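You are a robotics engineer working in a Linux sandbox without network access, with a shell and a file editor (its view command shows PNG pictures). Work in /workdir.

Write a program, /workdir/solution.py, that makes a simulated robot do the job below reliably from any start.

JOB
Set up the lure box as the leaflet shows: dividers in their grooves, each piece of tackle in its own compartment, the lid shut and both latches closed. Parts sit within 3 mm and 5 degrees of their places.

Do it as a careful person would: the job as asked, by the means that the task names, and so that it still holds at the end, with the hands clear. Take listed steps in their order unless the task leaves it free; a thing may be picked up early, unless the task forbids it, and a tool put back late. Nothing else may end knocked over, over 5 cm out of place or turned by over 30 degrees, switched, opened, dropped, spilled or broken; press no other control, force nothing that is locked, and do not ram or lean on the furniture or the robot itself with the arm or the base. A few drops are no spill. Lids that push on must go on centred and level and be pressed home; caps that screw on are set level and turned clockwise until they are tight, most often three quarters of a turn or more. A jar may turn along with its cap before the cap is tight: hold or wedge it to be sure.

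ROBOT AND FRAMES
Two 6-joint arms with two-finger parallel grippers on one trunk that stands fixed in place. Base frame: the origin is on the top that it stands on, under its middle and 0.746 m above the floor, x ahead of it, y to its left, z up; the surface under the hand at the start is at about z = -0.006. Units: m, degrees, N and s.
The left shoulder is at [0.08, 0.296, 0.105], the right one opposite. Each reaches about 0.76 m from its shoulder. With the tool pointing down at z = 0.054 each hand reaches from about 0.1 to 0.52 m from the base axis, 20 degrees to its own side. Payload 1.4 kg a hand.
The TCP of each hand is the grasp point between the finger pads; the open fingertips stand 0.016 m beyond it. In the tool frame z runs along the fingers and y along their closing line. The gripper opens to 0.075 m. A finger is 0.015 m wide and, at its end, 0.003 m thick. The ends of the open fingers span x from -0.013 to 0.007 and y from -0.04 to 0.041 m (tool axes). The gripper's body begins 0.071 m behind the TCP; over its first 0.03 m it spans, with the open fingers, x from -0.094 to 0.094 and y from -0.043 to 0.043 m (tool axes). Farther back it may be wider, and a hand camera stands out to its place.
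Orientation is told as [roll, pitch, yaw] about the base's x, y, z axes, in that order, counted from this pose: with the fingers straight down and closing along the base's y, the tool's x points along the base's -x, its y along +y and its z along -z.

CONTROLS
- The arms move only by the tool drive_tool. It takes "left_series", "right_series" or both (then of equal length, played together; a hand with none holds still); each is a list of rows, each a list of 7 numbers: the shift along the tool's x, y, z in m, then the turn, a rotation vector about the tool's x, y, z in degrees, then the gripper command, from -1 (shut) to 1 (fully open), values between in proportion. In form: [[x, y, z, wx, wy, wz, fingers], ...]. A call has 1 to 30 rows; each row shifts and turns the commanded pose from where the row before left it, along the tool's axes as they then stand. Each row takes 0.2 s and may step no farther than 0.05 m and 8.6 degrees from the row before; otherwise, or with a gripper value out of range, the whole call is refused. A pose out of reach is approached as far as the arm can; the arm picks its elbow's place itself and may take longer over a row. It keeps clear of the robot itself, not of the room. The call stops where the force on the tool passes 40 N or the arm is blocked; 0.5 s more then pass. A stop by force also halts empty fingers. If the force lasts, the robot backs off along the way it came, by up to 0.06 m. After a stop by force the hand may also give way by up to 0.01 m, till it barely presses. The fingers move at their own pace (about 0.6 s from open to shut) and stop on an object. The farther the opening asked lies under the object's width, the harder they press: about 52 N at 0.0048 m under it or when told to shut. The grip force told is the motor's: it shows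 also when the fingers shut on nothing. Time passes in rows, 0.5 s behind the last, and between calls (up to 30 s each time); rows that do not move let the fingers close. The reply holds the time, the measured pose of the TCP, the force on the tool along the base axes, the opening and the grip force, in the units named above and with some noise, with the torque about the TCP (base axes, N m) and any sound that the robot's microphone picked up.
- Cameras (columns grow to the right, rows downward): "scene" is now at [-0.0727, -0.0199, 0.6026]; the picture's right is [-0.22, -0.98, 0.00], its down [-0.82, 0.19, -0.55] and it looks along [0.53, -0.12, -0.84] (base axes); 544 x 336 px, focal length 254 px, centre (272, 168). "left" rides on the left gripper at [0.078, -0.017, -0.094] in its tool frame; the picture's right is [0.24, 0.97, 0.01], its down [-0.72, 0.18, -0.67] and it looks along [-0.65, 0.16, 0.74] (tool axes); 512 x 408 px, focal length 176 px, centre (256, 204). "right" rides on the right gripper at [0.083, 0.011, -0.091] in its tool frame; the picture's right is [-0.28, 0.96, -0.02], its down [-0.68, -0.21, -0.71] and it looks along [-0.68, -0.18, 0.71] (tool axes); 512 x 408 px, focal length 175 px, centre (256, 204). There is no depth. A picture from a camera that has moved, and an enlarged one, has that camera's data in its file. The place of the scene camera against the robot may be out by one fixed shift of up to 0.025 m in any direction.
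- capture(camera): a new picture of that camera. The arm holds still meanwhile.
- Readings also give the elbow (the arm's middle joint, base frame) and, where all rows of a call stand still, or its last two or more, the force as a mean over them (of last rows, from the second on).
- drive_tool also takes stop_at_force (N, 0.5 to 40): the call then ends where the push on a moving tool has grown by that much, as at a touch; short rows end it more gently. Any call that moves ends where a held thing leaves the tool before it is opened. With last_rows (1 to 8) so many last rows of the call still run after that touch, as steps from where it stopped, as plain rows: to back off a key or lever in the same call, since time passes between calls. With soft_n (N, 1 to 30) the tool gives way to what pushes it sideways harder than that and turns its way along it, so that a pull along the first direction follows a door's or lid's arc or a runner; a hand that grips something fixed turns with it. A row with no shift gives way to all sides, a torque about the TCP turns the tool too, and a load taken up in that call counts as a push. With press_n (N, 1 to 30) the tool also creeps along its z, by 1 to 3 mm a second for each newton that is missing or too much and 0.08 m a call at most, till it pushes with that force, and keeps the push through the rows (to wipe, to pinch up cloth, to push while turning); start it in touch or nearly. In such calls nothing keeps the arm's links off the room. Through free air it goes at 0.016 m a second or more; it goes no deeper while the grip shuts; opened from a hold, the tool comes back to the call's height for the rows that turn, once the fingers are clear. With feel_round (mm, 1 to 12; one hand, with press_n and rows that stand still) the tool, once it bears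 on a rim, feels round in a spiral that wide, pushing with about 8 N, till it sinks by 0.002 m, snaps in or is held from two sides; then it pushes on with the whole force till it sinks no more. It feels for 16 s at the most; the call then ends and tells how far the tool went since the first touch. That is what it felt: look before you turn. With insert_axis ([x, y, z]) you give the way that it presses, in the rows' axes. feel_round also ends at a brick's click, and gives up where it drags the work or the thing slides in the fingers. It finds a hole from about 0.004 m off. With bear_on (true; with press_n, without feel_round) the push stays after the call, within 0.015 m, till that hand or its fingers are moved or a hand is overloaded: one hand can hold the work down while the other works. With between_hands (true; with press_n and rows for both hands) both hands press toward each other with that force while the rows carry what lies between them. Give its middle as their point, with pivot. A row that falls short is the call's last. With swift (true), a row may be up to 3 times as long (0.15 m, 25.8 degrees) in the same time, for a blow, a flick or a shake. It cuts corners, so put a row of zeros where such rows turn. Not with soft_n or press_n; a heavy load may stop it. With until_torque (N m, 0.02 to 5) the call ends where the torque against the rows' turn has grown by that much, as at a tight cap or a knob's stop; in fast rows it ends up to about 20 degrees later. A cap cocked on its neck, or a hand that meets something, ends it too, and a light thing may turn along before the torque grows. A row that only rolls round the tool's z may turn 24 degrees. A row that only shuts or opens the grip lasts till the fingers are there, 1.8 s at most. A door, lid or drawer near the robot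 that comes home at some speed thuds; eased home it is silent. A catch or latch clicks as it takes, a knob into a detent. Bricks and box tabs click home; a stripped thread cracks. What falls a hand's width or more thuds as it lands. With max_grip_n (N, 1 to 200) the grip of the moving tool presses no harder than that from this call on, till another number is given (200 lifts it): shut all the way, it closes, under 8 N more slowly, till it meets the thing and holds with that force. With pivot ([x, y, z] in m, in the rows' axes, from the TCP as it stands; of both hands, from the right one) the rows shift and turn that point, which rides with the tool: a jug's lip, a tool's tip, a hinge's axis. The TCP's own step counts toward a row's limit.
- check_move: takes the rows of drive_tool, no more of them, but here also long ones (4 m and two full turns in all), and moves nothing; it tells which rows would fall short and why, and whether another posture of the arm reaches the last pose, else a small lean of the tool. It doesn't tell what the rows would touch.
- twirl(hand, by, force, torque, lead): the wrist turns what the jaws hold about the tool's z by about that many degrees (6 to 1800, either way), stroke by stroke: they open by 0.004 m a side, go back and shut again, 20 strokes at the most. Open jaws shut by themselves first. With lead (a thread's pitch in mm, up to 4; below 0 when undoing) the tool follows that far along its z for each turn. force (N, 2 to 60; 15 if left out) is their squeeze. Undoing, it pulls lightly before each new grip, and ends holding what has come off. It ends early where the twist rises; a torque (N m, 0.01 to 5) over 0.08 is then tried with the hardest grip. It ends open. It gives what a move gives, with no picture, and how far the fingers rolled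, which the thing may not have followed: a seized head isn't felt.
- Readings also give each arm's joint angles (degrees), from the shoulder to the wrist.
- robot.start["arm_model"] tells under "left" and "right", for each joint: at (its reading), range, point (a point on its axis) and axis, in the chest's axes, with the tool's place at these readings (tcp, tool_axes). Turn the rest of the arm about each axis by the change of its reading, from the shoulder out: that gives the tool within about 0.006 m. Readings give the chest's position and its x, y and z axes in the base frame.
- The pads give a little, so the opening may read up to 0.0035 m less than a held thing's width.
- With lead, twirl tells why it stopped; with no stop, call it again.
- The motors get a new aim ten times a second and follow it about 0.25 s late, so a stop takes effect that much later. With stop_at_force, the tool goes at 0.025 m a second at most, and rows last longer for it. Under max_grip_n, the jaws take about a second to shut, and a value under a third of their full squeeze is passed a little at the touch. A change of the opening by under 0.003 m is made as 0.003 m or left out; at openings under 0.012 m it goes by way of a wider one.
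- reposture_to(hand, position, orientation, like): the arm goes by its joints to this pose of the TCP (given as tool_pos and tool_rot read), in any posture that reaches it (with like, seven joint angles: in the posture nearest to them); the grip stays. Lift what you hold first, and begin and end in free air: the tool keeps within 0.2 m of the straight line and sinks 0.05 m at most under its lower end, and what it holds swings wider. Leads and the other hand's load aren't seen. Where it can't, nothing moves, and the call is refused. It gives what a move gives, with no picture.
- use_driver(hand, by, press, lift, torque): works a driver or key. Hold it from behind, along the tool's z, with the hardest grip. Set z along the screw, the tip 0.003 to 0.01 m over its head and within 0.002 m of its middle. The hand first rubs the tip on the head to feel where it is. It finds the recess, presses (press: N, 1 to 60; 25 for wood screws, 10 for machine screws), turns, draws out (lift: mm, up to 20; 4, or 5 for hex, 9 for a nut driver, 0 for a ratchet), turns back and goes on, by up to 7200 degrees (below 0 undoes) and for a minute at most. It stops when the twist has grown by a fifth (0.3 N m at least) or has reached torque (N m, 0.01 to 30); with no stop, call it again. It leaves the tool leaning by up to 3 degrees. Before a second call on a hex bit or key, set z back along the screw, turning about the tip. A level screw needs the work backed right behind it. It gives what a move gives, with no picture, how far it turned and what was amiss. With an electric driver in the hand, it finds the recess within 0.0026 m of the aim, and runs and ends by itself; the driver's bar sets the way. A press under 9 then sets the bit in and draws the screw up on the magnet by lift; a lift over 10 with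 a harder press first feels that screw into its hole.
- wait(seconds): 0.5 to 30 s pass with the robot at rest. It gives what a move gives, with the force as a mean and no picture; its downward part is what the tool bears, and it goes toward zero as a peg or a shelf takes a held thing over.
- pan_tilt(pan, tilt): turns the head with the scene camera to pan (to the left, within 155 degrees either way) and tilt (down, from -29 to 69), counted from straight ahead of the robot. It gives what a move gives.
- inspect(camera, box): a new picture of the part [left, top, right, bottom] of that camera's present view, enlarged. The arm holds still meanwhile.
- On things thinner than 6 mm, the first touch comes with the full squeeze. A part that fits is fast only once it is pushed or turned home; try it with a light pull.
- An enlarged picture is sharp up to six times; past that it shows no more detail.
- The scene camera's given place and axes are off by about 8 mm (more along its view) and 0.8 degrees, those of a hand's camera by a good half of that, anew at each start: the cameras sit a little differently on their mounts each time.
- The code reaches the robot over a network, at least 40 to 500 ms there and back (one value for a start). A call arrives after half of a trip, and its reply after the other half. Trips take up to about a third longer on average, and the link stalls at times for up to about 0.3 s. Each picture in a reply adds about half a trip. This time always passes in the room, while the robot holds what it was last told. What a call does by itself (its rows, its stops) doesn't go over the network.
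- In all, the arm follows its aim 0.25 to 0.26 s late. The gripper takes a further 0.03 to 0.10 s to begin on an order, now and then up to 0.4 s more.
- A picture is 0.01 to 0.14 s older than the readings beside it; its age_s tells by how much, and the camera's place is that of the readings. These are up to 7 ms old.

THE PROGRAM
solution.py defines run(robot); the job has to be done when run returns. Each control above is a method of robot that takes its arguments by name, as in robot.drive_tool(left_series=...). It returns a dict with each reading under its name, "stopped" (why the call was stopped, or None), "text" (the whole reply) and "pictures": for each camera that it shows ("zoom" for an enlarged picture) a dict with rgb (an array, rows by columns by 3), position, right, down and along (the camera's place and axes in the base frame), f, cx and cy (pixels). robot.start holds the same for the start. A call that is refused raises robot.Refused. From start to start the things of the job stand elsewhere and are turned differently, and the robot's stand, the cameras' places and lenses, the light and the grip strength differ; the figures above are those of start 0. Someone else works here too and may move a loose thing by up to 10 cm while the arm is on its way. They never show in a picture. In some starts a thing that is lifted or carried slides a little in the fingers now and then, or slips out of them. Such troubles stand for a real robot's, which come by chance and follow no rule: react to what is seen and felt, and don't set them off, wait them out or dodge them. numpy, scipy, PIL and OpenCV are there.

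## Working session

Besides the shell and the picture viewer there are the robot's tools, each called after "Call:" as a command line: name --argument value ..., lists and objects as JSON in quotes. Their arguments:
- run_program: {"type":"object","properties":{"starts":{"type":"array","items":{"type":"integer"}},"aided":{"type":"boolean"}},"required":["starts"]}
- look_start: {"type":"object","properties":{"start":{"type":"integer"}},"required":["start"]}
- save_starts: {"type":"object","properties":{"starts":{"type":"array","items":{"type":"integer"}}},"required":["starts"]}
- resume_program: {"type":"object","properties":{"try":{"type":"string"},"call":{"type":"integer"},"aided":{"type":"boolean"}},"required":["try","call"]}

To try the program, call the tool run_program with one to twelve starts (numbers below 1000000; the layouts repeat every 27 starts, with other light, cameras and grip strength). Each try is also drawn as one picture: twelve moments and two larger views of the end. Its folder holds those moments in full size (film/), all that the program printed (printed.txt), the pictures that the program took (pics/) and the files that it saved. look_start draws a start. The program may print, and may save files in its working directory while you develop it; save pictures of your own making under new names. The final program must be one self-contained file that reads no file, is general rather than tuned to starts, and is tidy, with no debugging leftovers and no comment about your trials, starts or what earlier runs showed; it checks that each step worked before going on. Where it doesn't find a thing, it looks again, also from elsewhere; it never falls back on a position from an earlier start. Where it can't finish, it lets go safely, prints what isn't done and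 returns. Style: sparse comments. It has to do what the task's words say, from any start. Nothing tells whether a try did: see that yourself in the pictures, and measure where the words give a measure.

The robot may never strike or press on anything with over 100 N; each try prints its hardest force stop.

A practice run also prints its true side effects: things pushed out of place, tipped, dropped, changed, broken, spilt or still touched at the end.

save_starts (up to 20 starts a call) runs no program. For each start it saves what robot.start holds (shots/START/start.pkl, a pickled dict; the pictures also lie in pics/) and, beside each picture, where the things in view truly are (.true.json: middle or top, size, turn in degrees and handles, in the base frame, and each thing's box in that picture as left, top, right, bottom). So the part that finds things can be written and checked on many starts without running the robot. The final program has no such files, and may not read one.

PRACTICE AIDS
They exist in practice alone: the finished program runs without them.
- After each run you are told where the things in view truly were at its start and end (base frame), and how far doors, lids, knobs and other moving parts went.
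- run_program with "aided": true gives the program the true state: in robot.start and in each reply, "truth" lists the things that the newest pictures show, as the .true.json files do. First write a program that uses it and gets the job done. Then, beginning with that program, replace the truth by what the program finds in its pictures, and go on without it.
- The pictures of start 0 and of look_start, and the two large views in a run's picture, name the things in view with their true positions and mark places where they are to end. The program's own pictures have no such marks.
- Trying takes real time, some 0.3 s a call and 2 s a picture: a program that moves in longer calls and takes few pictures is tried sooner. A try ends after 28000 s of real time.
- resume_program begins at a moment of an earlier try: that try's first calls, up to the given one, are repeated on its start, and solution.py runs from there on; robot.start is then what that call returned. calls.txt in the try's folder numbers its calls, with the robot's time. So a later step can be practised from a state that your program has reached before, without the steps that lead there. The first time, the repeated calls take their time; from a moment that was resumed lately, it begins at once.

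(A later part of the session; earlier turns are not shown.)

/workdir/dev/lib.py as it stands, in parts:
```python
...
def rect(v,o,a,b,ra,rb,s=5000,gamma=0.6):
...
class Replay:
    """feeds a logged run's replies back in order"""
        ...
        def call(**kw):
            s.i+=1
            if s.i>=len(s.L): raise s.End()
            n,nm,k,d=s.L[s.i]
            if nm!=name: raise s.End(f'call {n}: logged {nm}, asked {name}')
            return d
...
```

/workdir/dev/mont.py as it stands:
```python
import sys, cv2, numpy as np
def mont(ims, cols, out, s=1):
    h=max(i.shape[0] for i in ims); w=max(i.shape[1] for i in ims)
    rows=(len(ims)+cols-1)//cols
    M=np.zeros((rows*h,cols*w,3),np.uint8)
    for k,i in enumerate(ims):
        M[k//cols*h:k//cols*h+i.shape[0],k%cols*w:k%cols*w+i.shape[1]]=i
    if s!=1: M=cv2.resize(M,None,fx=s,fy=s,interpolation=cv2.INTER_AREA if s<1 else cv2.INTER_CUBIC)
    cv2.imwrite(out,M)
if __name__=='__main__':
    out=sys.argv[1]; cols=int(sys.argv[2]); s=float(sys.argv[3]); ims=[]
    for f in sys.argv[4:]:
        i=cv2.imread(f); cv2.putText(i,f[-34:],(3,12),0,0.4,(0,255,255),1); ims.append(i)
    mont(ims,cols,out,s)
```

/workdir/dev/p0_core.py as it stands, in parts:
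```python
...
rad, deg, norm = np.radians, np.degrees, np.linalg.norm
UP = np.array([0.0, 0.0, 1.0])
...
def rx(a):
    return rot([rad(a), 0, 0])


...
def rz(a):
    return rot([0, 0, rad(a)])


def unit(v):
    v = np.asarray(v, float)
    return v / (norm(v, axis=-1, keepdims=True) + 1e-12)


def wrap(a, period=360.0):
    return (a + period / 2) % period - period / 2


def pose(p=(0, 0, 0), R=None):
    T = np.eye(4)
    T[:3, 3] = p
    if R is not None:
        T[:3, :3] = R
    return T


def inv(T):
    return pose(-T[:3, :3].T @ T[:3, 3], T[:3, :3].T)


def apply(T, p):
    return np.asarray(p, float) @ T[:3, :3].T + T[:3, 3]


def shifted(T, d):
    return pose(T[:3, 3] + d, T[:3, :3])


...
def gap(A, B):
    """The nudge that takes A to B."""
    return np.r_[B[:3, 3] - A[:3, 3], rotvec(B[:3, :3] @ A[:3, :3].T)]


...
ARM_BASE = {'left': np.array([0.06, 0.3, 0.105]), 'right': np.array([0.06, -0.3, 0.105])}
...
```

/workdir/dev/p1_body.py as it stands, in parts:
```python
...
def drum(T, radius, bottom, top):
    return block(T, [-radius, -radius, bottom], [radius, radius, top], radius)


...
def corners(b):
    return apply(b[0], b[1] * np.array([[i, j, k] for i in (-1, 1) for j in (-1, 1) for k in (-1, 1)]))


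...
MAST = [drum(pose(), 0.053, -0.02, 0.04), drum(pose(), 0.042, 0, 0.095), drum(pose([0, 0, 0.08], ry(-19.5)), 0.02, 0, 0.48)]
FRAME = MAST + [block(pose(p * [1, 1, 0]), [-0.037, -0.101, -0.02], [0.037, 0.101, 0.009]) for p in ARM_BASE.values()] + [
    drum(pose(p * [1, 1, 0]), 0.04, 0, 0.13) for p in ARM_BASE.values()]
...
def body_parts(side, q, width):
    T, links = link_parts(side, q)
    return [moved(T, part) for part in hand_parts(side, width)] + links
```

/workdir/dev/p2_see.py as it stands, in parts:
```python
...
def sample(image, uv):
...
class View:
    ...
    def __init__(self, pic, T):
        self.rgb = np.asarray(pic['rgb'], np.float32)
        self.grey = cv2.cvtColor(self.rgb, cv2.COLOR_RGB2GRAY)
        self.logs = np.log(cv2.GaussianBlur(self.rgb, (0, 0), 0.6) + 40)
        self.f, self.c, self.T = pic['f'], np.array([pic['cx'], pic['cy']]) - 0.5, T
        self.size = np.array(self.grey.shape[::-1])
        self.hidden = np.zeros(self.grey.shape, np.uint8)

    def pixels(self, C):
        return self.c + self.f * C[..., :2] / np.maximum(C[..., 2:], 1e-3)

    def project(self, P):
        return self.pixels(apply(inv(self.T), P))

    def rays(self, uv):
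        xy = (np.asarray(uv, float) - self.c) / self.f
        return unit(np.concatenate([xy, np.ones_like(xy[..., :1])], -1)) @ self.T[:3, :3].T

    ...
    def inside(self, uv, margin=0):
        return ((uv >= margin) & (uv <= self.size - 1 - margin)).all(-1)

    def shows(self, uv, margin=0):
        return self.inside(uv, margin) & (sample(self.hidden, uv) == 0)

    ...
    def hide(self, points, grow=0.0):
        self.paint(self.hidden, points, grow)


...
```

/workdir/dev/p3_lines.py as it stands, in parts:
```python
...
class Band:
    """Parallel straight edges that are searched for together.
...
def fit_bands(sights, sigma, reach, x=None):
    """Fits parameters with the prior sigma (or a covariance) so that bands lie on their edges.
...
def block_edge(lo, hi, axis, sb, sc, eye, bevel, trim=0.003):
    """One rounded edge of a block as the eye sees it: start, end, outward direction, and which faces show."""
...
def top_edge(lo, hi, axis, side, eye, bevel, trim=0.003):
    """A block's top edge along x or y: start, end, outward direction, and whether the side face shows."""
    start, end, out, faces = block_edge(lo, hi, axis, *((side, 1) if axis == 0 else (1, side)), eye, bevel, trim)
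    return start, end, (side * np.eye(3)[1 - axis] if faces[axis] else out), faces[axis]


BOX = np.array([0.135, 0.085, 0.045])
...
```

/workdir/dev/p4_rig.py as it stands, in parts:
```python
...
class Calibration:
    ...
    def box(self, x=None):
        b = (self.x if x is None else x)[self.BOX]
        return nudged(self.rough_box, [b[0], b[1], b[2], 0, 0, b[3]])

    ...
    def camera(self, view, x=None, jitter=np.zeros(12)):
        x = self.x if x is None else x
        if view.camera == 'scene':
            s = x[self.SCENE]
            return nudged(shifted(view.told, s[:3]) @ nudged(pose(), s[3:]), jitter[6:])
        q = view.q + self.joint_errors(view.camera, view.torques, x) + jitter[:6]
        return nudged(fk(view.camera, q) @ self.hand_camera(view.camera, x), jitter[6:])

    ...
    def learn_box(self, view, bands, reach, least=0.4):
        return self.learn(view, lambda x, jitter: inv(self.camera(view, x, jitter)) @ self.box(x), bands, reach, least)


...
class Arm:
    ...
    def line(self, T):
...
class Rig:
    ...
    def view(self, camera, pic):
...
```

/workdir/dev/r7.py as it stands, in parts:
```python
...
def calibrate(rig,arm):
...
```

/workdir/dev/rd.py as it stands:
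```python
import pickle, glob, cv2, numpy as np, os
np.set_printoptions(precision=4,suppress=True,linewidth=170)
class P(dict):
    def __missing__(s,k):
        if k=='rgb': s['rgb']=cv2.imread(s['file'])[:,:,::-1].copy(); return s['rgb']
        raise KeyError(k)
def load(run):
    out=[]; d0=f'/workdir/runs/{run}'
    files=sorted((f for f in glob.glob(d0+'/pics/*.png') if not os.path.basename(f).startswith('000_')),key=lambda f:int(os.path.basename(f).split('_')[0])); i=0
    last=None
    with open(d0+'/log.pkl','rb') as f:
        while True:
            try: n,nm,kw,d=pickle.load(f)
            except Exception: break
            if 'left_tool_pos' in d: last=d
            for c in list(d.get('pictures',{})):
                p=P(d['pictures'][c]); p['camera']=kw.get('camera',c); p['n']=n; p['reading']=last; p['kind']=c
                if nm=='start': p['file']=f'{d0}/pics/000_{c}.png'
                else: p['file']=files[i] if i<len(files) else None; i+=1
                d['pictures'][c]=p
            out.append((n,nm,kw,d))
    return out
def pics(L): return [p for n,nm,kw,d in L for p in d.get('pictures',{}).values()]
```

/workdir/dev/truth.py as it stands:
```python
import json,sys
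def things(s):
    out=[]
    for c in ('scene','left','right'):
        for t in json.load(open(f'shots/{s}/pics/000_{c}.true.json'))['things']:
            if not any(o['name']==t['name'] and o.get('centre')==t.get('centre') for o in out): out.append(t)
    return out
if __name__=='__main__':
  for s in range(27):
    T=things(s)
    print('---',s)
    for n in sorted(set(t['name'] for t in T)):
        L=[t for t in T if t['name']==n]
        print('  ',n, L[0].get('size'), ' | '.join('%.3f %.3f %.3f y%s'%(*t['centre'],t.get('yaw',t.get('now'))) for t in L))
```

View /workdir/pics/a.png

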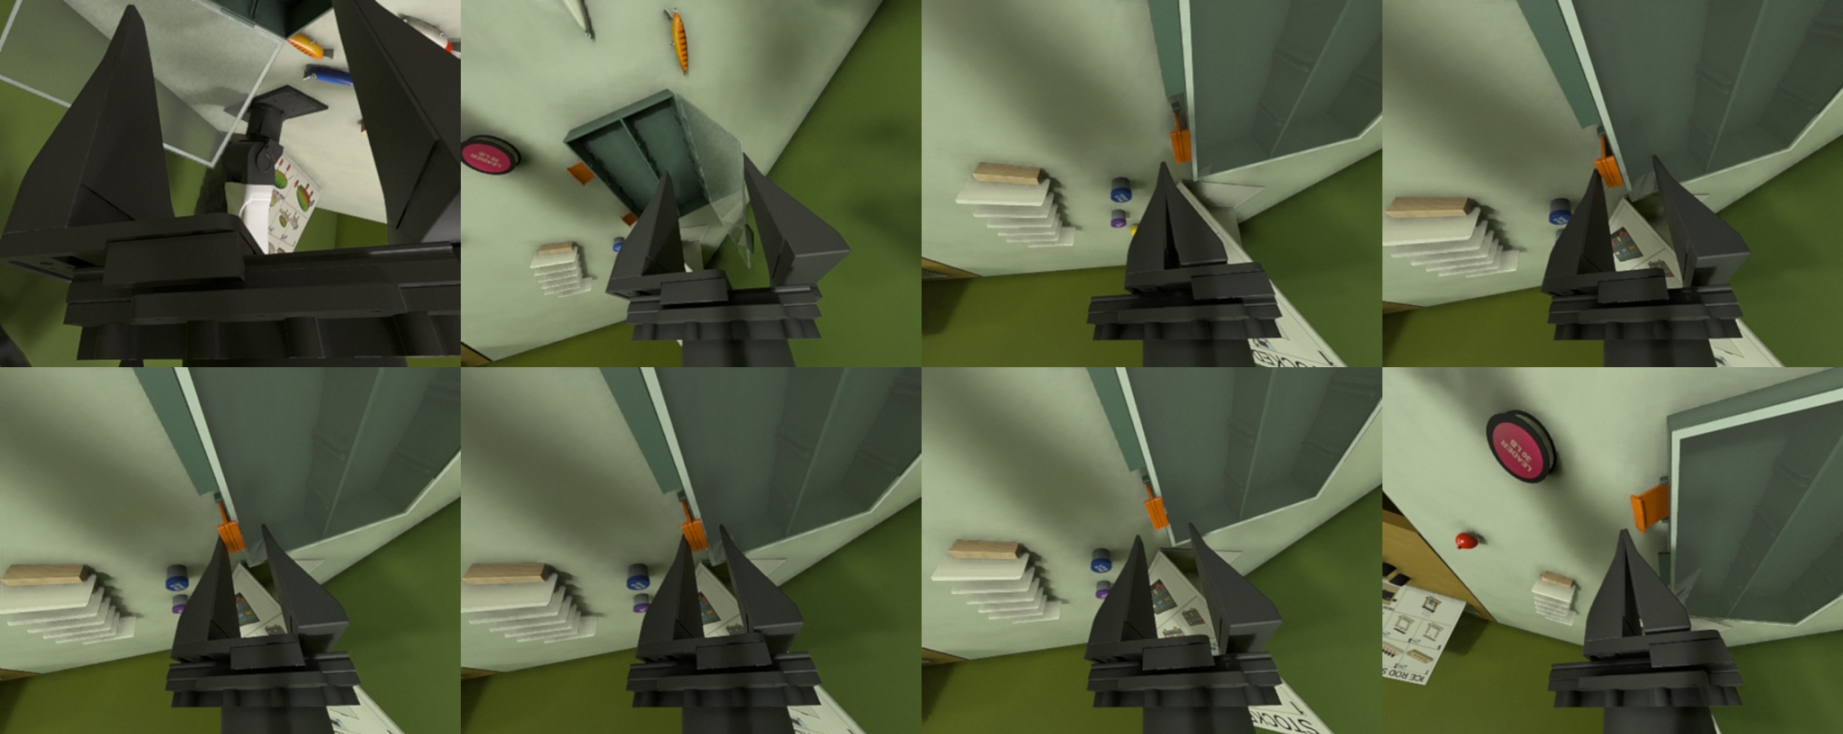

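```bash
cd /workdir
cat > /tmp/a.py <<'E'
import sys; sys.path.insert(0,'/workdir/dev')
from lib import *
L=load('012_start0'); P=pics(L)
print([(p['n'],p['kind'][0]) for p in P][-45:])
mont([p['rgb'][:,:,::-1] for p in P[-30:]],6,'pics/a.png',0.62)
E
python3 /tmp/a.py
```

```text
[(101, 'r'), (102, 'z'), (104, 'r'), (105, 'z'), (107, 'r'), (108, 'z'), (110, 'r'), (111, 'z'), (113, 'r'), (114, 'z'), (116, 'r'), (117, 'z'), (119, 'r'), (120, 'z'), (122, 'r'), (123, 'z'), (125, 'r'), (126, 'z'), (130, 'r'), (131, 'z'), (135, 'r'), (136, 'z'), (138, 'r'), (139, 'z'), (141, 'r'), (142, 'z'), (144, 'r'), (145, 'z'), (147, 'r'), (148, 'z'), (151, 'r'), (152, 'z'), (153, 'z'), (154, 'z'), (155, 'z'), (157, 'r'), (158, 'z'), (159, 'z'), (160, 'z'), (161, 'z'), (163, 'r'), (164, 'z'), (165, 'z'), (166, 'z'), (167, 'z')]
```

View /workdir/pics/a.png

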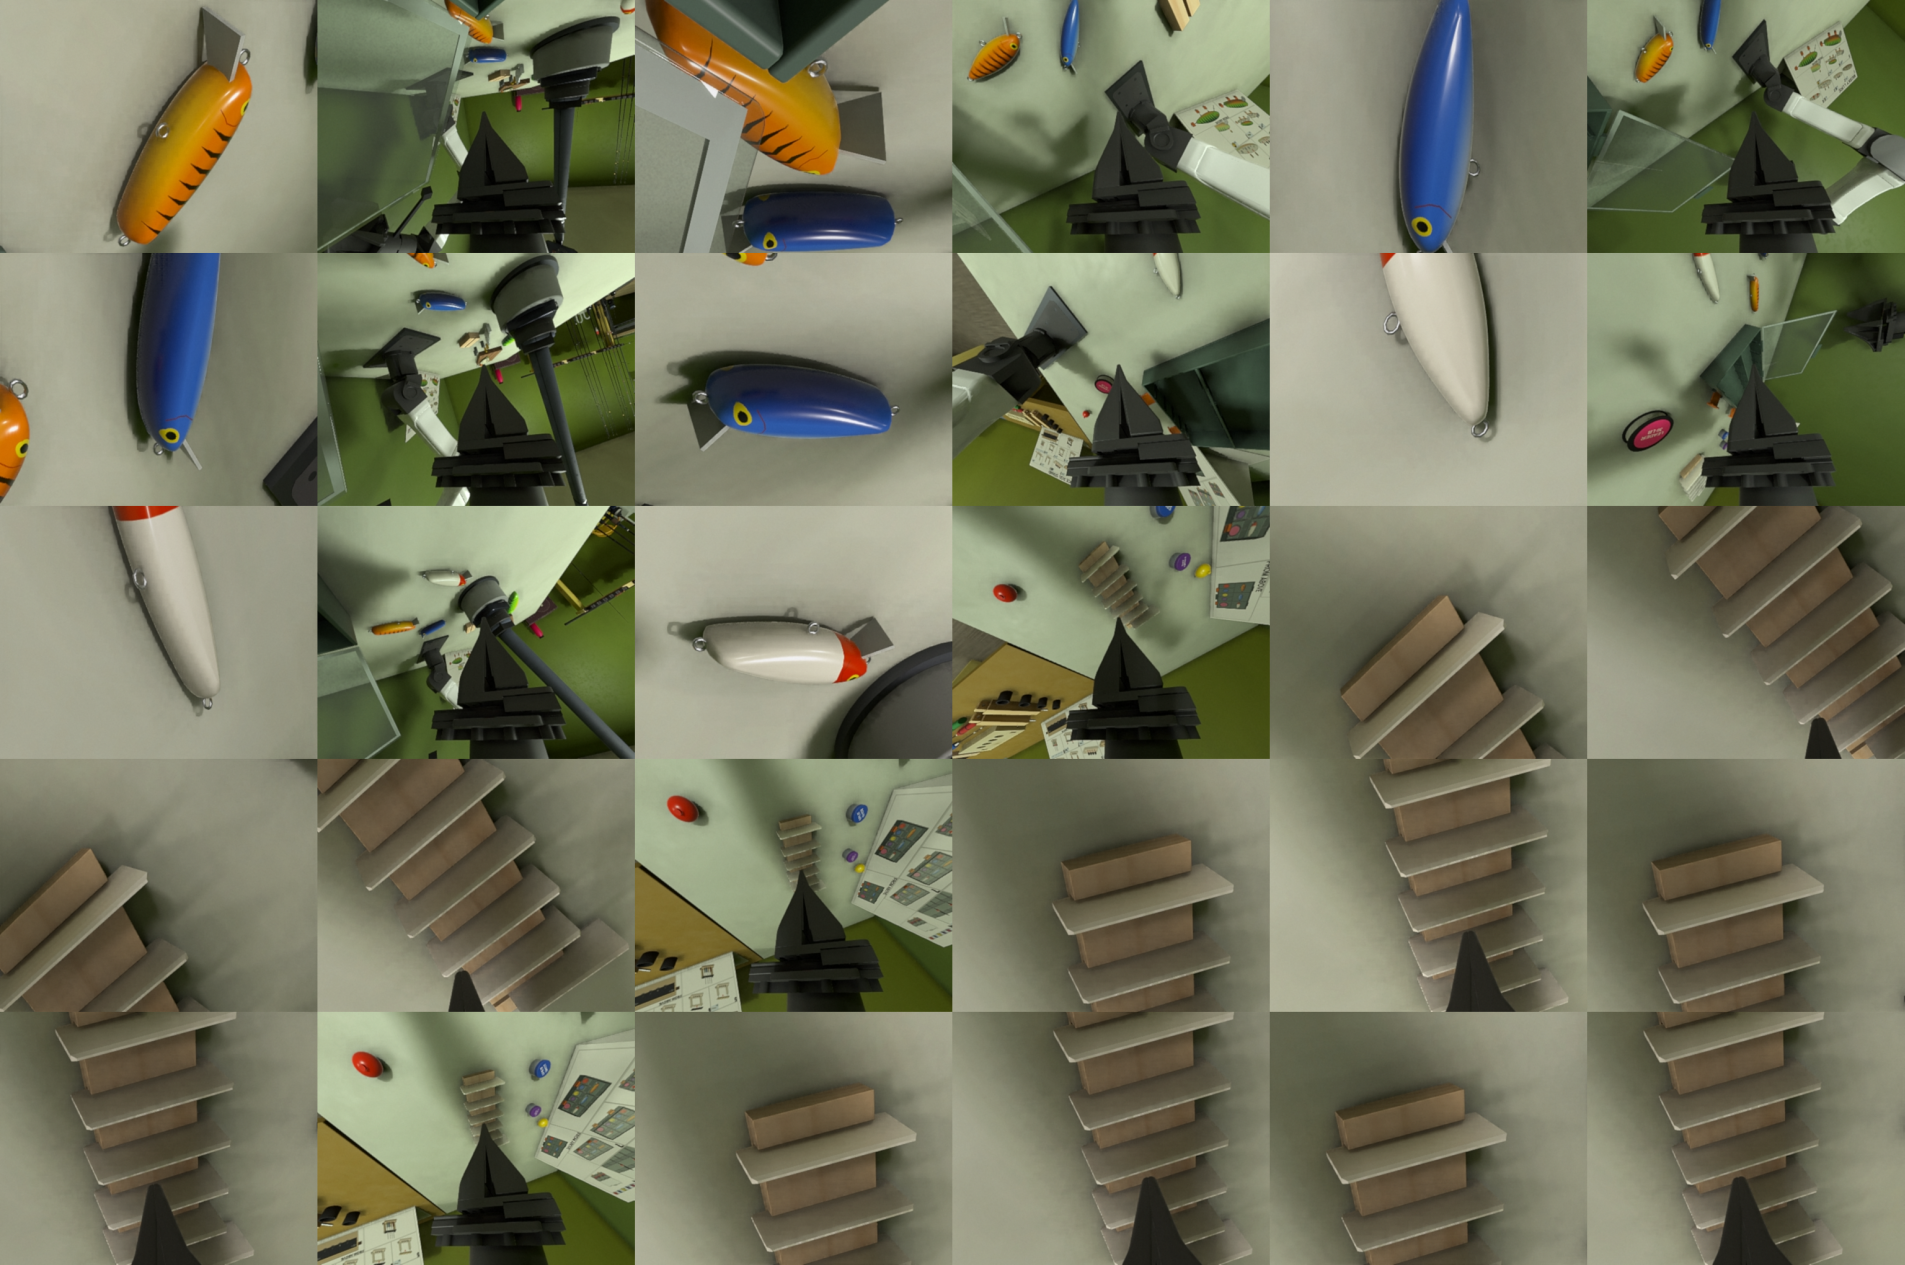

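```bash
cd /workdir && cat >> dev/lib.py <<'E'

class Still:
    def __init__(s,n): s.start=pickle.load(open(f'/workdir/shots/{n}/start.pkl','rb'))
STARTS=sorted(int(s) for s in os.listdir('/workdir/shots'))
def true_box(T):
    t=[t for t in T if t['name']=='lure box']
    return pose([*t[0]['centre'][:2],t[0]['foot_top_z'][0]],rz(t[0]['yaw']))@pose([0,0.002,0]) if t else None
def start_view(n,cam='scene'):
    rig=Rig(Still(n)); return rig,rig.view(cam,rig.lenses[cam])
def draw_block(im,v,b,col=(0,255,255)):
    C=corners(b); ok=apply(inv(v.T),C)[:,2]>0.01; uv=v.project(C)
    for i in range(8):
        for j in range(i):
            if bin(i^j).count('1')==1 and ok[i] and ok[j]: cv2.line(im,tuple((uv[i]*16).astype(int)),tuple((uv[j]*16).astype(int)),col,1,cv2.LINE_AA,4)
E
cat > dev/p5_find.py <<'E'

# ---------------------------------------------------------------- finding things by colour

def ramp(x, a, b):
    return np.clip((x - a) / (b - a), 0, 1)


class Plan:
    """A level square of the scene, as if seen from straight above."""

    def __init__(self, centre, half, z, cell):
        steps = np.arange(-half, half + cell / 2, cell)
        self.cell = cell
        self.P = np.dstack([*np.meshgrid(centre[0] + steps, centre[1] + steps), np.full((len(steps),) * 2, z)])

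    def of(self, view, image):
        """An image of this view laid onto the square, and where the view shows the square."""
        C = apply(inv(view.T), self.P)
        uv = np.clip(view.pixels(C), -9, 9999)
        blur = 0.4 * self.cell * view.f / norm(C[len(C) // 2, len(C) // 2])
        return sample(cv2.GaussianBlur(np.float32(image), (0, 0), blur), uv), view.shows(uv)

    def mean(self, views, image_of, unseen=0.0):
        images, seen = zip(*(self.of(view, image_of(view)) for view in views))
        count = np.sum(seen, 0)
        return np.where(count > 0, (np.array(images) * seen).sum(0) / np.maximum(count, 1), unseen).astype(np.float32)

    def match(self, images, pattern, size, yaws, allowed=1.0):
        """The pose at which pattern(x, y), a weight for each image, answers best, and that answer."""
        n = int(size / self.cell) + 1
        X, Y = np.meshgrid(*[np.arange(-n, n + 1) * self.cell] * 2)
        best = None, -np.inf
        for yaw in yaws:
            c, s = np.cos(rad(yaw)), np.sin(rad(yaw))
            answer = allowed * sum(cv2.filter2D(np.float32(image), -1, np.float32(weight), borderType=cv2.BORDER_CONSTANT)
                                   for image, weight in zip(images, pattern(c * X + s * Y, c * Y - s * X)))
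            if answer.max() > best[1]:
                best = pose(self.P[np.unravel_index(answer.argmax(), answer.shape)], rz(yaw)), answer.max()
        return best


def share(mask):
    return mask / max(mask.sum(), 1)


def table_colour(view):
    """The colour of the table top: that of the lighter, plain and pale parts of the picture."""
    rgb, grey = view.rgb[::3, ::3], cv2.blur(view.grey, (3, 3))[::3, ::3]
    uv = np.dstack(np.meshgrid(np.arange(0, view.size[0], 3), np.arange(0, view.size[1], 3)))
    plain = ndimage.maximum_filter(grey, 3) < 1.12 * ndimage.minimum_filter(grey, 3) + 3
    good = plain & (view.hidden[::3, ::3] == 0) & (rgb.min(2) > 0.6 * rgb.max(2)) & (view.rays(uv)[..., 2] < -0.4)
    good = good if good.sum() > 30 else np.ones_like(good)
    return np.median(rgb[good & (grey >= 0.65 * np.percentile(grey[good], 90))], axis=0) + 1


def tints(view):
    """Hue (degrees), saturation and lightness of each pixel, with the table as white."""
    if view.tints is None:
        rgb = (cv2.GaussianBlur(view.rgb, (0, 0), 0.6) + 3) / table_colour(view).astype(np.float32)
        view.tints = cv2.split(cv2.cvtColor(rgb, cv2.COLOR_RGB2HSV))
    return view.tints
E
sed -i 's/        self.hidden = np.zeros(self.grey.shape, np.uint8)/        self.hidden, self.tints = np.zeros(self.grey.shape, np.uint8), None/' dev/p2_see.py
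cat > /tmp/a.py <<'E'
import sys; sys.path.insert(0,'/workdir/dev')
from lib import *
import collections
St=collections.defaultdict(list); out={}; D=[]
for s in STARTS:
    rig,v=start_view(s); T=truth.things(s); B=true_box(T); K=rig.known; K.rough_box=B; K.cov[:4,:4]=np.diag(np.square([.0004,.0004,.0004,.005]))
    q=K.learn_box(v,box_bands,0.04,0.35)
    if q<0.4: print(s,'q',round(q,2),end='; '); continue
    # plates
    def mk(side):
        def bands(eye):
            lo,hi=np.array([-.036,-.1,-.02]),np.array([.036,.1,.009]); bs=[]
            for axis in (0,1):
                for sd in (-1,1):
                    a,b,o,faced=top_edge(lo,hi,axis,sd,eye,0.0005)
                    if not faced: bs.append(Band((a,b,o,0.1),blocks=[drum(pose(),.045,0,.2)]))
            return bs
        return bands
    v=rig.view('scene',rig.lenses['scene']); out[s]=(K.x,K.rough_box)
    H,S,V=tints(v)
    def at(P,name):
        uv=v.project(np.array(P,float).reshape(-1,3)); uv=uv[v.shows(uv)].round().astype(int)
        for u in uv: St[name].append((H[u[1],u[0]],S[u[1],u[0]],V[u[1],u[0]]))
    at(apply(B,[[x,y,.04] for x in(-.1,0,.1) for y in(-.05,.05)]),'box'); at(apply(B,[[x,-.105,.03] for x in(-.075,.075)]),'latch')
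    for t in T:
        if 'size' in t and t['name']!='lure box':
            c=np.array([*t['centre'][:2],t['foot_top_z'][1]-(0.008 if 'bob' in t['name'] or 'crank' in t['name'] else 0)])
            at(c+([0,0,0] if 'bob' in t['name'] or 'crank' in t['name'] else [[.012,0,0],[0,.012,0],[-.012,0,0]]),t['name'])
pickle.dump(out,open('dev/scenecal.pkl','wb'))
print()
for k,a in St.items():
    a=np.array(a); h=(a[:,0]+60)%360-60
    groups=[('',np.ones(len(a),bool))]
    if 'bob' in k: groups=[('red',h<25),('yel',h>=25)]
    if 'crank' in k: groups=[('white',a[:,1]<.25),('or',(a[:,1]>.25)&(h<90)),('blue',(a[:,1]>.25)&(h>90))]
    for g,m in groups: print(k,g,m.sum(),'H',np.percentile(h[m],[5,25,50,75,95]).round(),'S',np.percentile(a[m,1],[5,25,50,95]).round(2),'V',np.percentile(a[m,2],[5,50,95]).round(2))
E
time python3 /tmp/a.py
```

```text
6 q 0.39; 130 q 0.33; 131 q 0.39; 141 q 0.38; 
box  399 H [137. 147. 155. 162. 173.] S [0.14 0.16 0.18 0.23] V [0.29 0.44 0.61]
latch  131 H [19. 22. 26. 29. 32.] S [0.72 0.82 0.89 0.97] V [0.57 0.91 1.25]
divider  991 H [ 2. 31. 42. 54. 95.] S [0.02 0.05 0.07 0.22] V [0.38 0.82 1.16]
round bobber red 51 H [-6.  1.  5.  8. 11.] S [0.3  0.62 0.71 0.89] V [0.56 0.89 1.24]
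round bobber yel 61 H [44. 47. 50. 52. 56.] S [0.31 0.64 0.72 0.88] V [0.62 1.07 1.6 ]
split shot tub  188 H [214. 218. 220. 223. 227.] S [0.13 0.36 0.53 0.71] V [0.45 0.8  1.11]
swivel tub  192 H [256. 264. 267. 272. 281.] S [0.1  0.25 0.41 0.59] V [0.28 0.73 1.  ]
leader spool  163 H [-39. -33. -27. -23. -14.] S [0.33 0.52 0.59 0.72] V [0.69 1.12 1.54]
small crankbait white 72 H [-17.  58. 166. 229. 270.] S [0.01 0.03 0.05 0.21] V [0.68 1.31 1.79]
small crankbait or 62 H [18. 22. 28. 32. 37.] S [0.52 0.67 0.77 0.9 ] V [0.79 1.14 1.59]
small crankbait blue 62 H [211. 212. 216. 218. 221.] S [0.35 0.47 0.57 0.71] V [0.74 1.17 1.79]
divider block  44 H [16. 30. 39. 47. 56.] S [0.04 0.08 0.15 0.26] V [0.32 0.66 0.88]
lead weight  15 H [ 12.  63. 170. 241. 265.] S [0.01 0.01 0.03 0.09] V [0.47 0.84 1.09]
lure lower shell  3 H [36. 56. 81. 83. 84.] S [0.06 0.07 0.08 0.32] V [0.62 1.   1.01]
real	0m10.032s
user	0m9.942s
sys	0m0.228s
```

```bash
cd /workdir && cat >> dev/p5_find.py <<'E'


HUES = {'red': (3, 11), 'orange': (29, 13), 'yellow': (51, 9), 'blue': (218, 17), 'purple': (268, 20), 'pink': (332, 15)}


def coloured(view, name):
    """How much each pixel is of the named colour, from 0 to 1."""
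    hue, saturation, light = tints(view)

    def near(middle, width):
        return ramp(np.abs(wrap(hue - middle)), 1.4 * width, 0.7 * width)

    if name == 'green':
        return near(155, 35) * ramp(saturation, 0.07, 0.14) * ramp(saturation, 0.55, 0.4) * ramp(light, 0.95, 0.7)
    if name == 'olive':
        return near(80, 28) * ramp(saturation, 0.25, 0.4)
    if name == 'wood':
        return near(28, 18) * ramp(saturation, 0.1, 0.2) * ramp(saturation, 0.6, 0.48)
    if name == 'table':
        return ramp(saturation, 0.22, 0.14) * ramp(light, 0.4, 0.55)
    if name == 'white':
        return ramp(saturation, 0.25, 0.15)
    return near(*HUES[name]) * ramp(saturation, *((0.15, 0.4) if name in ('blue', 'purple') else (0.28, 0.55))) * ramp(light, 0.12, 0.3)


def spot_box(views, centre, half):
    """The rough pose of the box: a dark green oblong with two orange latches at its front."""
    plan = Plan(centre, half, 0.03, 0.005)

    def pattern(x, y):
        edge = np.maximum(abs(x) - BOX[0], abs(y) - BOX[1])
        return (share(edge < 0) - 0.7 * share((edge > 0.005) & (edge < 0.025)),
                0.4 * share(np.hypot(abs(x) - 0.075, y + 0.105) < 0.02))

    images = [plan.mean(views, lambda view: coloured(view, name), unseen) for name, unseen in (('green', 0.25), ('orange', 0.2))]
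    T, answer = plan.match(images, pattern, 0.2, range(0, 360, 4))
    return shifted(T, [0, 0, -0.036]), answer
E
cat > /tmp/a.py <<'E'
import sys; sys.path.insert(0,'/workdir/dev')
from lib import *
import time
E=[]
for s in STARTS:
    rig,v=start_view(s); B=true_box(truth.things(s)); t=time.time(); T,a=spot_box([v],(0.3,-0.15),0.75)
    g=gap(B,T); E.append((s,norm(g[:2])*1e3,abs(deg(g[5])),a))
E=np.array(E); print(time.time()-t,np.percentile(E[:,1:],[0,5,50,90,100],axis=0).round(2)); print(E[(E[:,1]>45)|(E[:,2]>6)])
cal=pickle.load(open('dev/scenecal.pkl','rb')); acc={k:[0,0] for k in('left','right','mast')}
for s,(x,B) in cal.items():
    rig=Rig(Still(s)); rig.known.x=x; v=rig.view('scene',rig.lenses['scene']); V=tints(v)[2]
    for side in acc:
        c=ARM_BASE.get(side,np.zeros(3)); pl=Plan(c,0.13,0.0,0.0005); uv=v.project(pl.P); m=v.inside(uv); acc[side][0]+=sample(V,uv)*m; acc[side][1]+=m*1.
ims=[]
for side,(a,n) in acc.items():
    im=cv2.cvtColor((a/np.maximum(n,1)*200).clip(0,255).astype('u1'),cv2.COLOR_GRAY2BGR)
    for i in range(20,521,40):
        for j in range(20,521,40): cv2.circle(im,(i,j),1,(0,0,255) if 260 in(i,j) else (0,255,255),-1)
    ims.append(im)
mont(ims,3,'pics/a.png')
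E
time python3 /tmp/a.py
```

```text
0.517582893371582 [[ 1.14  0.    0.57]
 [ 3.89  0.    0.95]
 [16.66  1.    1.22]
 [30.01  2.8   1.27]
 [44.83  9.    1.29]]
[[ 28.      28.5238   9.       0.5987]
 [109.      33.0261   9.       0.5658]
 [136.      44.8274   9.       0.7657]]
real	0m41.771s
user	0m41.675s
sys	0m0.422s
```

View /workdir/pics/a.png

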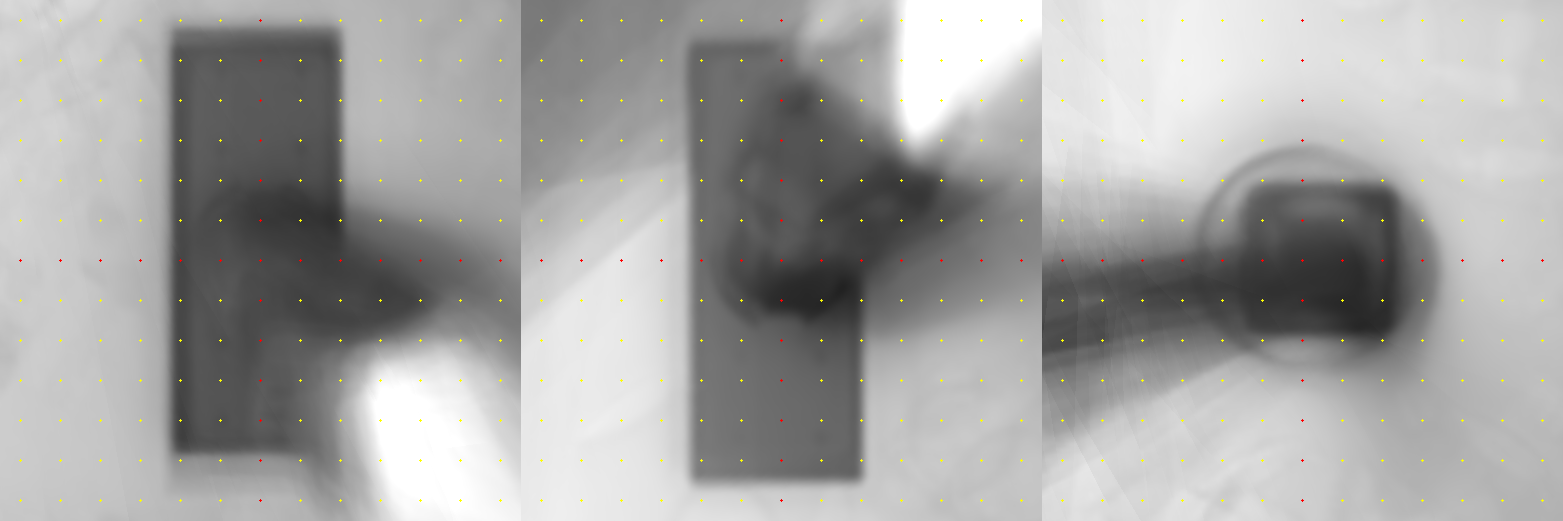

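```bash
cd /workdir && cat > /tmp/a.py <<'E'
import sys; sys.path.insert(0,'/workdir/dev')
from lib import *
cal=pickle.load(open('dev/scenecal.pkl','rb')); R=[]; X=[]
for s,(x0,B) in cal.items():
    rig=Rig(Still(s)); K=rig.known; K.x=x0; K.rough_box=B; v=rig.view('scene',rig.lenses['scene']); v.hidden[:]=0
    for side,arm in rig.arms.items():
        for p in body_parts(side,arm.q,arm.width): v.hide(p,0.008)
    if not v.inside(v.project(np.array([[.06,.33,0],[.06,-.33,0]]))).all(): continue
    def cam(y): x=np.zeros(43); x[:13]=y[:13]; return inv(K.camera(v,x)),x
    sights=[(v,lambda y: cam(y)[0]@K.box(cam(y)[1]),box_bands)]
    for side,sg in (('left',1),('right',-1)):
        c=ARM_BASE[side]*[1,1,0]; lo,hi=np.array([-.04,-.103,B[2,3]]),np.array([.04,.103,.009]); col=[drum(pose(),.045,0,.2)]
        for k,(axis,sd,top) in enumerate(((0,sg,1),(0,-sg,-1),(1,1,1),(1,-1,-1))):
            def bands(eye,axis=axis,sd=sd,top=top):
                a,b,o,_=block_edge(lo,hi,axis,*((sd,top) if axis==0 else (top,sd)),eye,0.0); return [Band((a,b,o,0.1),blocks=col)]
            sights.append((v,lambda y,c=c,k=k,axis=axis,sd=sd: cam(y)[0]@pose(c+sd*np.eye(3)[1-axis]*y[13+k]),bands))
    y,cov,q=fit_bands(sights,np.array([.0004]*3+[.005]+[.014]*3+[.006]*3+[.012]*3+[.005]*4),0.015,np.r_[x0[:13],0,0,0,0])
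    R.append(np.r_[y[13:]*1e3,q,B[2,3]*1e3]); X.append(gap(v.told,inv(cam(y)[0]))*1e3)
R=np.array(R); print(len(R),np.percentile(R,[10,50,90],axis=0).round(2)); print(np.corrcoef(R.T)[-1].round(2)); print(np.mean(X,0),np.std(X,0))
E
time python3 /tmp/a.py
```

```text
49 [[ 0.    4.57 -4.18  2.48  0.51 -9.  ]
 [ 0.    6.42 -2.72  4.92  0.56 -5.  ]
 [ 0.    9.72 -0.58  7.47  0.63 -0.8 ]]
[  nan  0.02 -0.11  0.12  0.13  1.  ]
[-3.3394 -0.6685  8.4423 -2.6446  0.2709 -0.6649] [12.7014 11.3916 11.192  12.0821  9.4233  7.6433]
numpy/lib/_function_base_impl.py:3065: RuntimeWarning: invalid value encountered in divide
  c /= stddev[:, None]
numpy/lib/_function_base_impl.py:3066: RuntimeWarning: invalid value encountered in divide
  c /= stddev[None, :]

real	0m7.342s
user	0m7.446s
sys	0m0.100s
```

```bash
cd /workdir && sed -i 's/\[-0.037, -0.101, -0.02\], \[0.037, 0.101, 0.009\]/[-0.042, -0.107, -0.02], [0.039, 0.107, 0.009]/' dev/p1_body.py && cat > /tmp/a.py <<'E'
import sys; sys.path.insert(0,'/workdir/dev')
from lib import *
ims=[]
for s,(x,y) in ((118,(225,0)),(128,(255,40)),(125,(90,0)),(131,(255,5)),(134,(225,0)),(123,(165,0))):
    i=cv2.imread(f'shots/{s}/pics/000_scene.png')[y:y+140,x:x+130]; i=cv2.resize(i,None,fx=4,fy=4,interpolation=cv2.INTER_CUBIC); ims.append((i*(255/i.max())).astype('u1'))
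mont(ims,3,'pics/a.png')
E
python3 /tmp/a.py
```

```text
(no output)
```

View /workdir/pics/a.png

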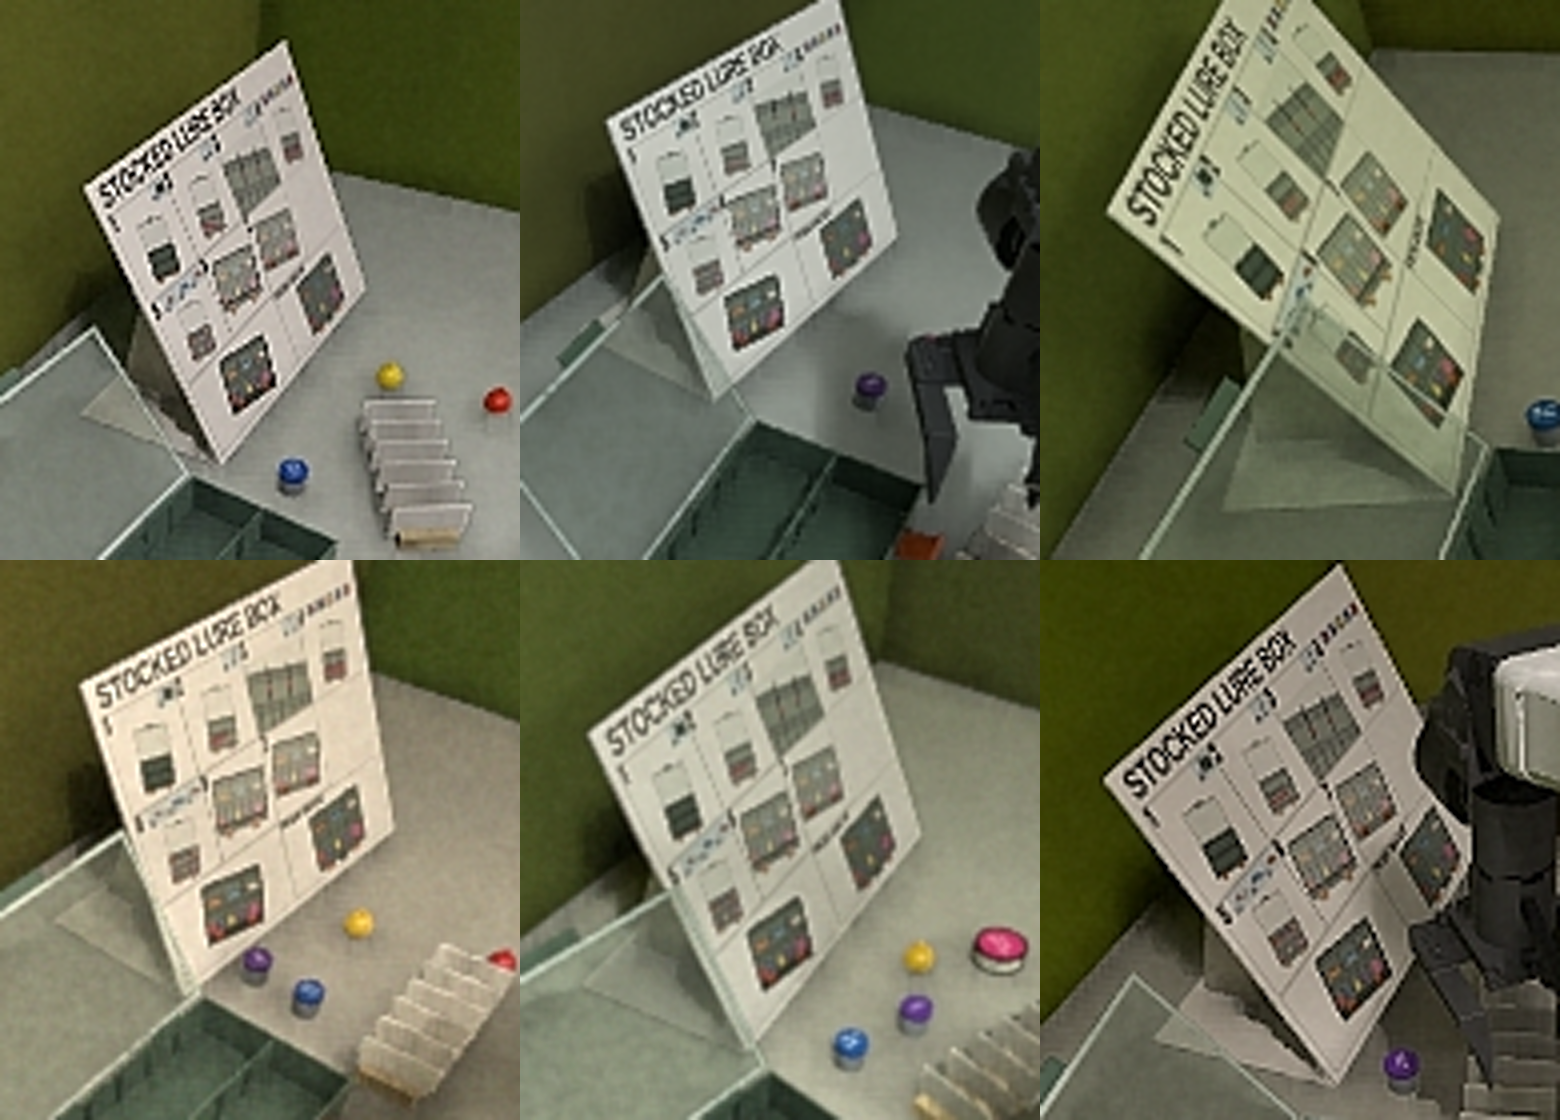

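```bash
cd /workdir && cat > /tmp/a.py <<'E'
import sys; sys.path.insert(0,'/workdir/dev')
from lib import *
cal=pickle.load(open('dev/scenecal.pkl','rb')); ims=[]
for s,o,pts in ((118,(225,0),[(85,186),(286,39),(367,291),(221,464)]),(128,(255,40),[(86,121),(314,-3),(380,238),(195,400)]),(134,(225,0),[(68,177),(315,-8),(400,276),(231,490)])):
    rig=Rig(Still(s)); rig.known.x,B=cal[s]; v=rig.view('scene',rig.lenses['scene']); uv=(np.array(pts)+.5)/4-.5+o
    F=lambda p: pose([p[0],p[1],B[2,3]],rz(p[2])@rx(-p[3]))
    f=lambda p:(v.project(apply(F(p),[[-p[4],0,p[5]],[p[4],0,p[5]],[p[4],0,0],[-p[4],0,0]]))-uv).ravel()
    r=least_squares(f,[.7,-.2,-30,20,.17,.28]); print(s,r.x,r.fun.round(1)); T=F(r.x)
    ims.append(rect(v,T[:3,3],T[:3,0],T[:3,2],(-.2,.2),(-.02,.32),1500,1))
mont(ims,3,'pics/a.png')
E
time python3 /tmp/a.py
```

```text
118 [  0.793   -0.3435 -40.3184  30.6516   0.2193   0.305 ] [-0.1 -0.6  0.1  0.7 -0.2 -0.6  0.1  0.5]
128 [  0.8197  -0.2628 -39.4056  31.8164   0.2187   0.3022] [-0.1 -0.2  0.1  0.3 -0.1 -0.2  0.1  0.2]
134 [  0.7054  -0.3935 -45.3784  31.6373   0.2164   0.3007] [ 0.6 -0.4 -0.7  0.3  0.7 -0.4 -0.7  0.5]
real	0m0.556s
user	0m0.675s
sys	0m0.083s
```

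View /workdir/pics/a.png

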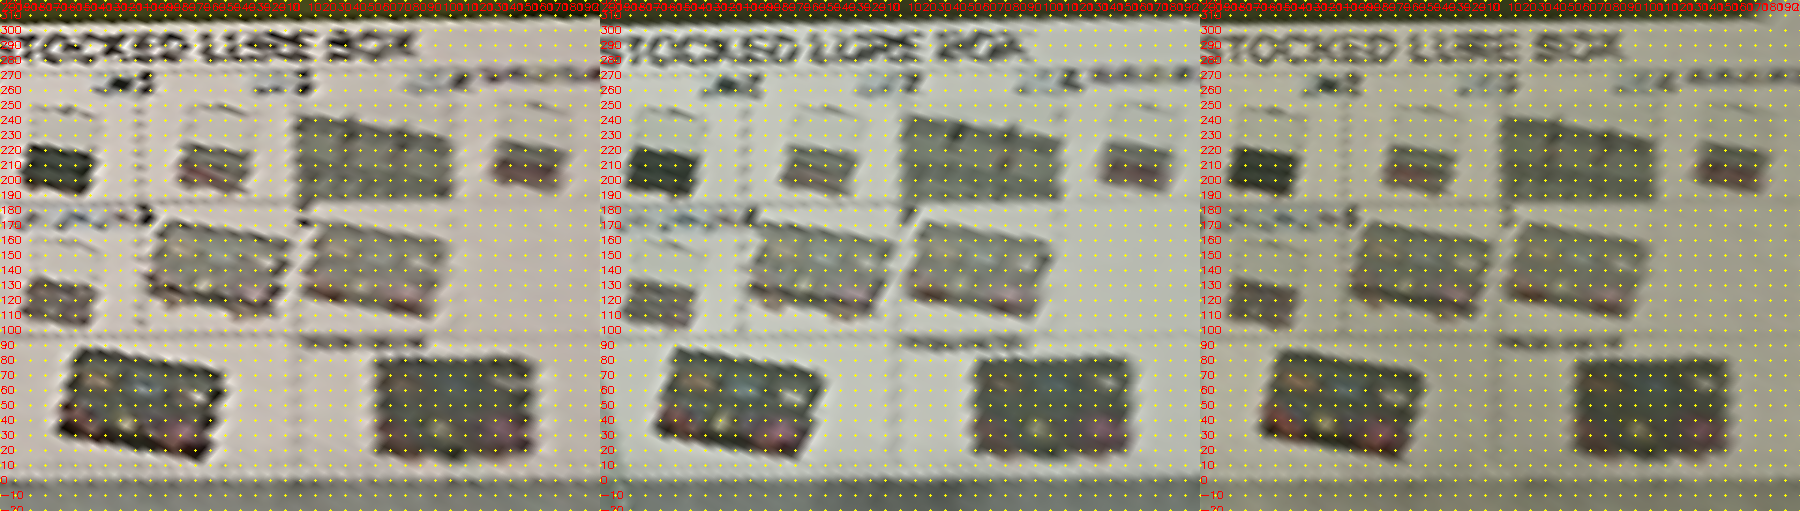

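```bash
cd /workdir && cat > /tmp/a.py <<'E'
import sys; sys.path.insert(0,'/workdir/dev')
from lib import *
k=[e for e in load('019_start0') if e[1]=='note:calibrated'][0][2]
R=Replay('012_start0'); rig=Rig(R); rig.known.x=k['x']; rig.known.rough_box=k['rough']; V={}
for n,nm,kw,d in R.L[1:]:
    rig.call(nm,**kw)
    if n>60:
      for c,p in d.get('pictures',{}).items(): V[n]=rig.view(p['camera'],p)
T=truth.things(0); ims=[]
def F(t): return pose([*t['centre'][:2],-.006],rz(t['yaw']))
for t in T:
    if 'size' in t and t['name'] not in('lure box','divider','swivel tub') and t['centre'][0]<.7:
        f=F(t); c=[(unit(v.T[:3,3]-f[:3,3])[2],n) for n,v in V.items() if v.f>400 and v.inside(v.project(apply(f,[0,0,.01])),30)]
        print(t['name'],[(round(a,2),n) for a,n in c])
        if 'crank' in t['name'] and c: ims.append(rect(V[max(c)[1]],apply(f,[0,0,.009]),f[:3,0],f[:3,1],(-.042,.042),(-.022,.022),6000,1))
        elif c:
            v=V[min(c)[1]]; d=unit(np.cross(UP,v.T[:3,3]-f[:3,3])); ims.append(rect(v,f[:3,3],d,UP,(-.042,.042),(-.008,.042),6000,1))
D=[F(t) for t in T if t['name']=='divider']
for n,i in ((158,0),(159,3),(153,5)): ims.append(rect(V[n],D[i][:3,3],D[i][:3,1],UP,(-.048,.048),(0,.055),5200,1))
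mont(ims,3,'pics/a.png')
E
time python3 /tmp/a.py
```

```text
round bobber [(np.float64(1.0), 93), (np.float64(0.7), 96), (np.float64(0.65), 99)]
split shot tub [(np.float64(0.45), 61), (np.float64(0.5), 72), (np.float64(1.0), 102), (np.float64(0.67), 105), (np.float64(0.67), 108)]
leader spool [(np.float64(1.0), 111), (np.float64(0.83), 114), (np.float64(0.76), 117)]
small crankbait [(np.float64(0.5), 87), (np.float64(1.0), 120), (np.float64(0.69), 123), (np.float64(0.57), 126)]
small crankbait [(np.float64(0.38), 126), (np.float64(0.98), 131), (np.float64(0.73), 136), (np.float64(0.63), 139)]
small crankbait [(np.float64(0.49), 90), (np.float64(1.0), 142), (np.float64(0.76), 145), (np.float64(0.7), 148)]
real	0m1.770s
user	0m1.442s
sys	0m0.556s
```

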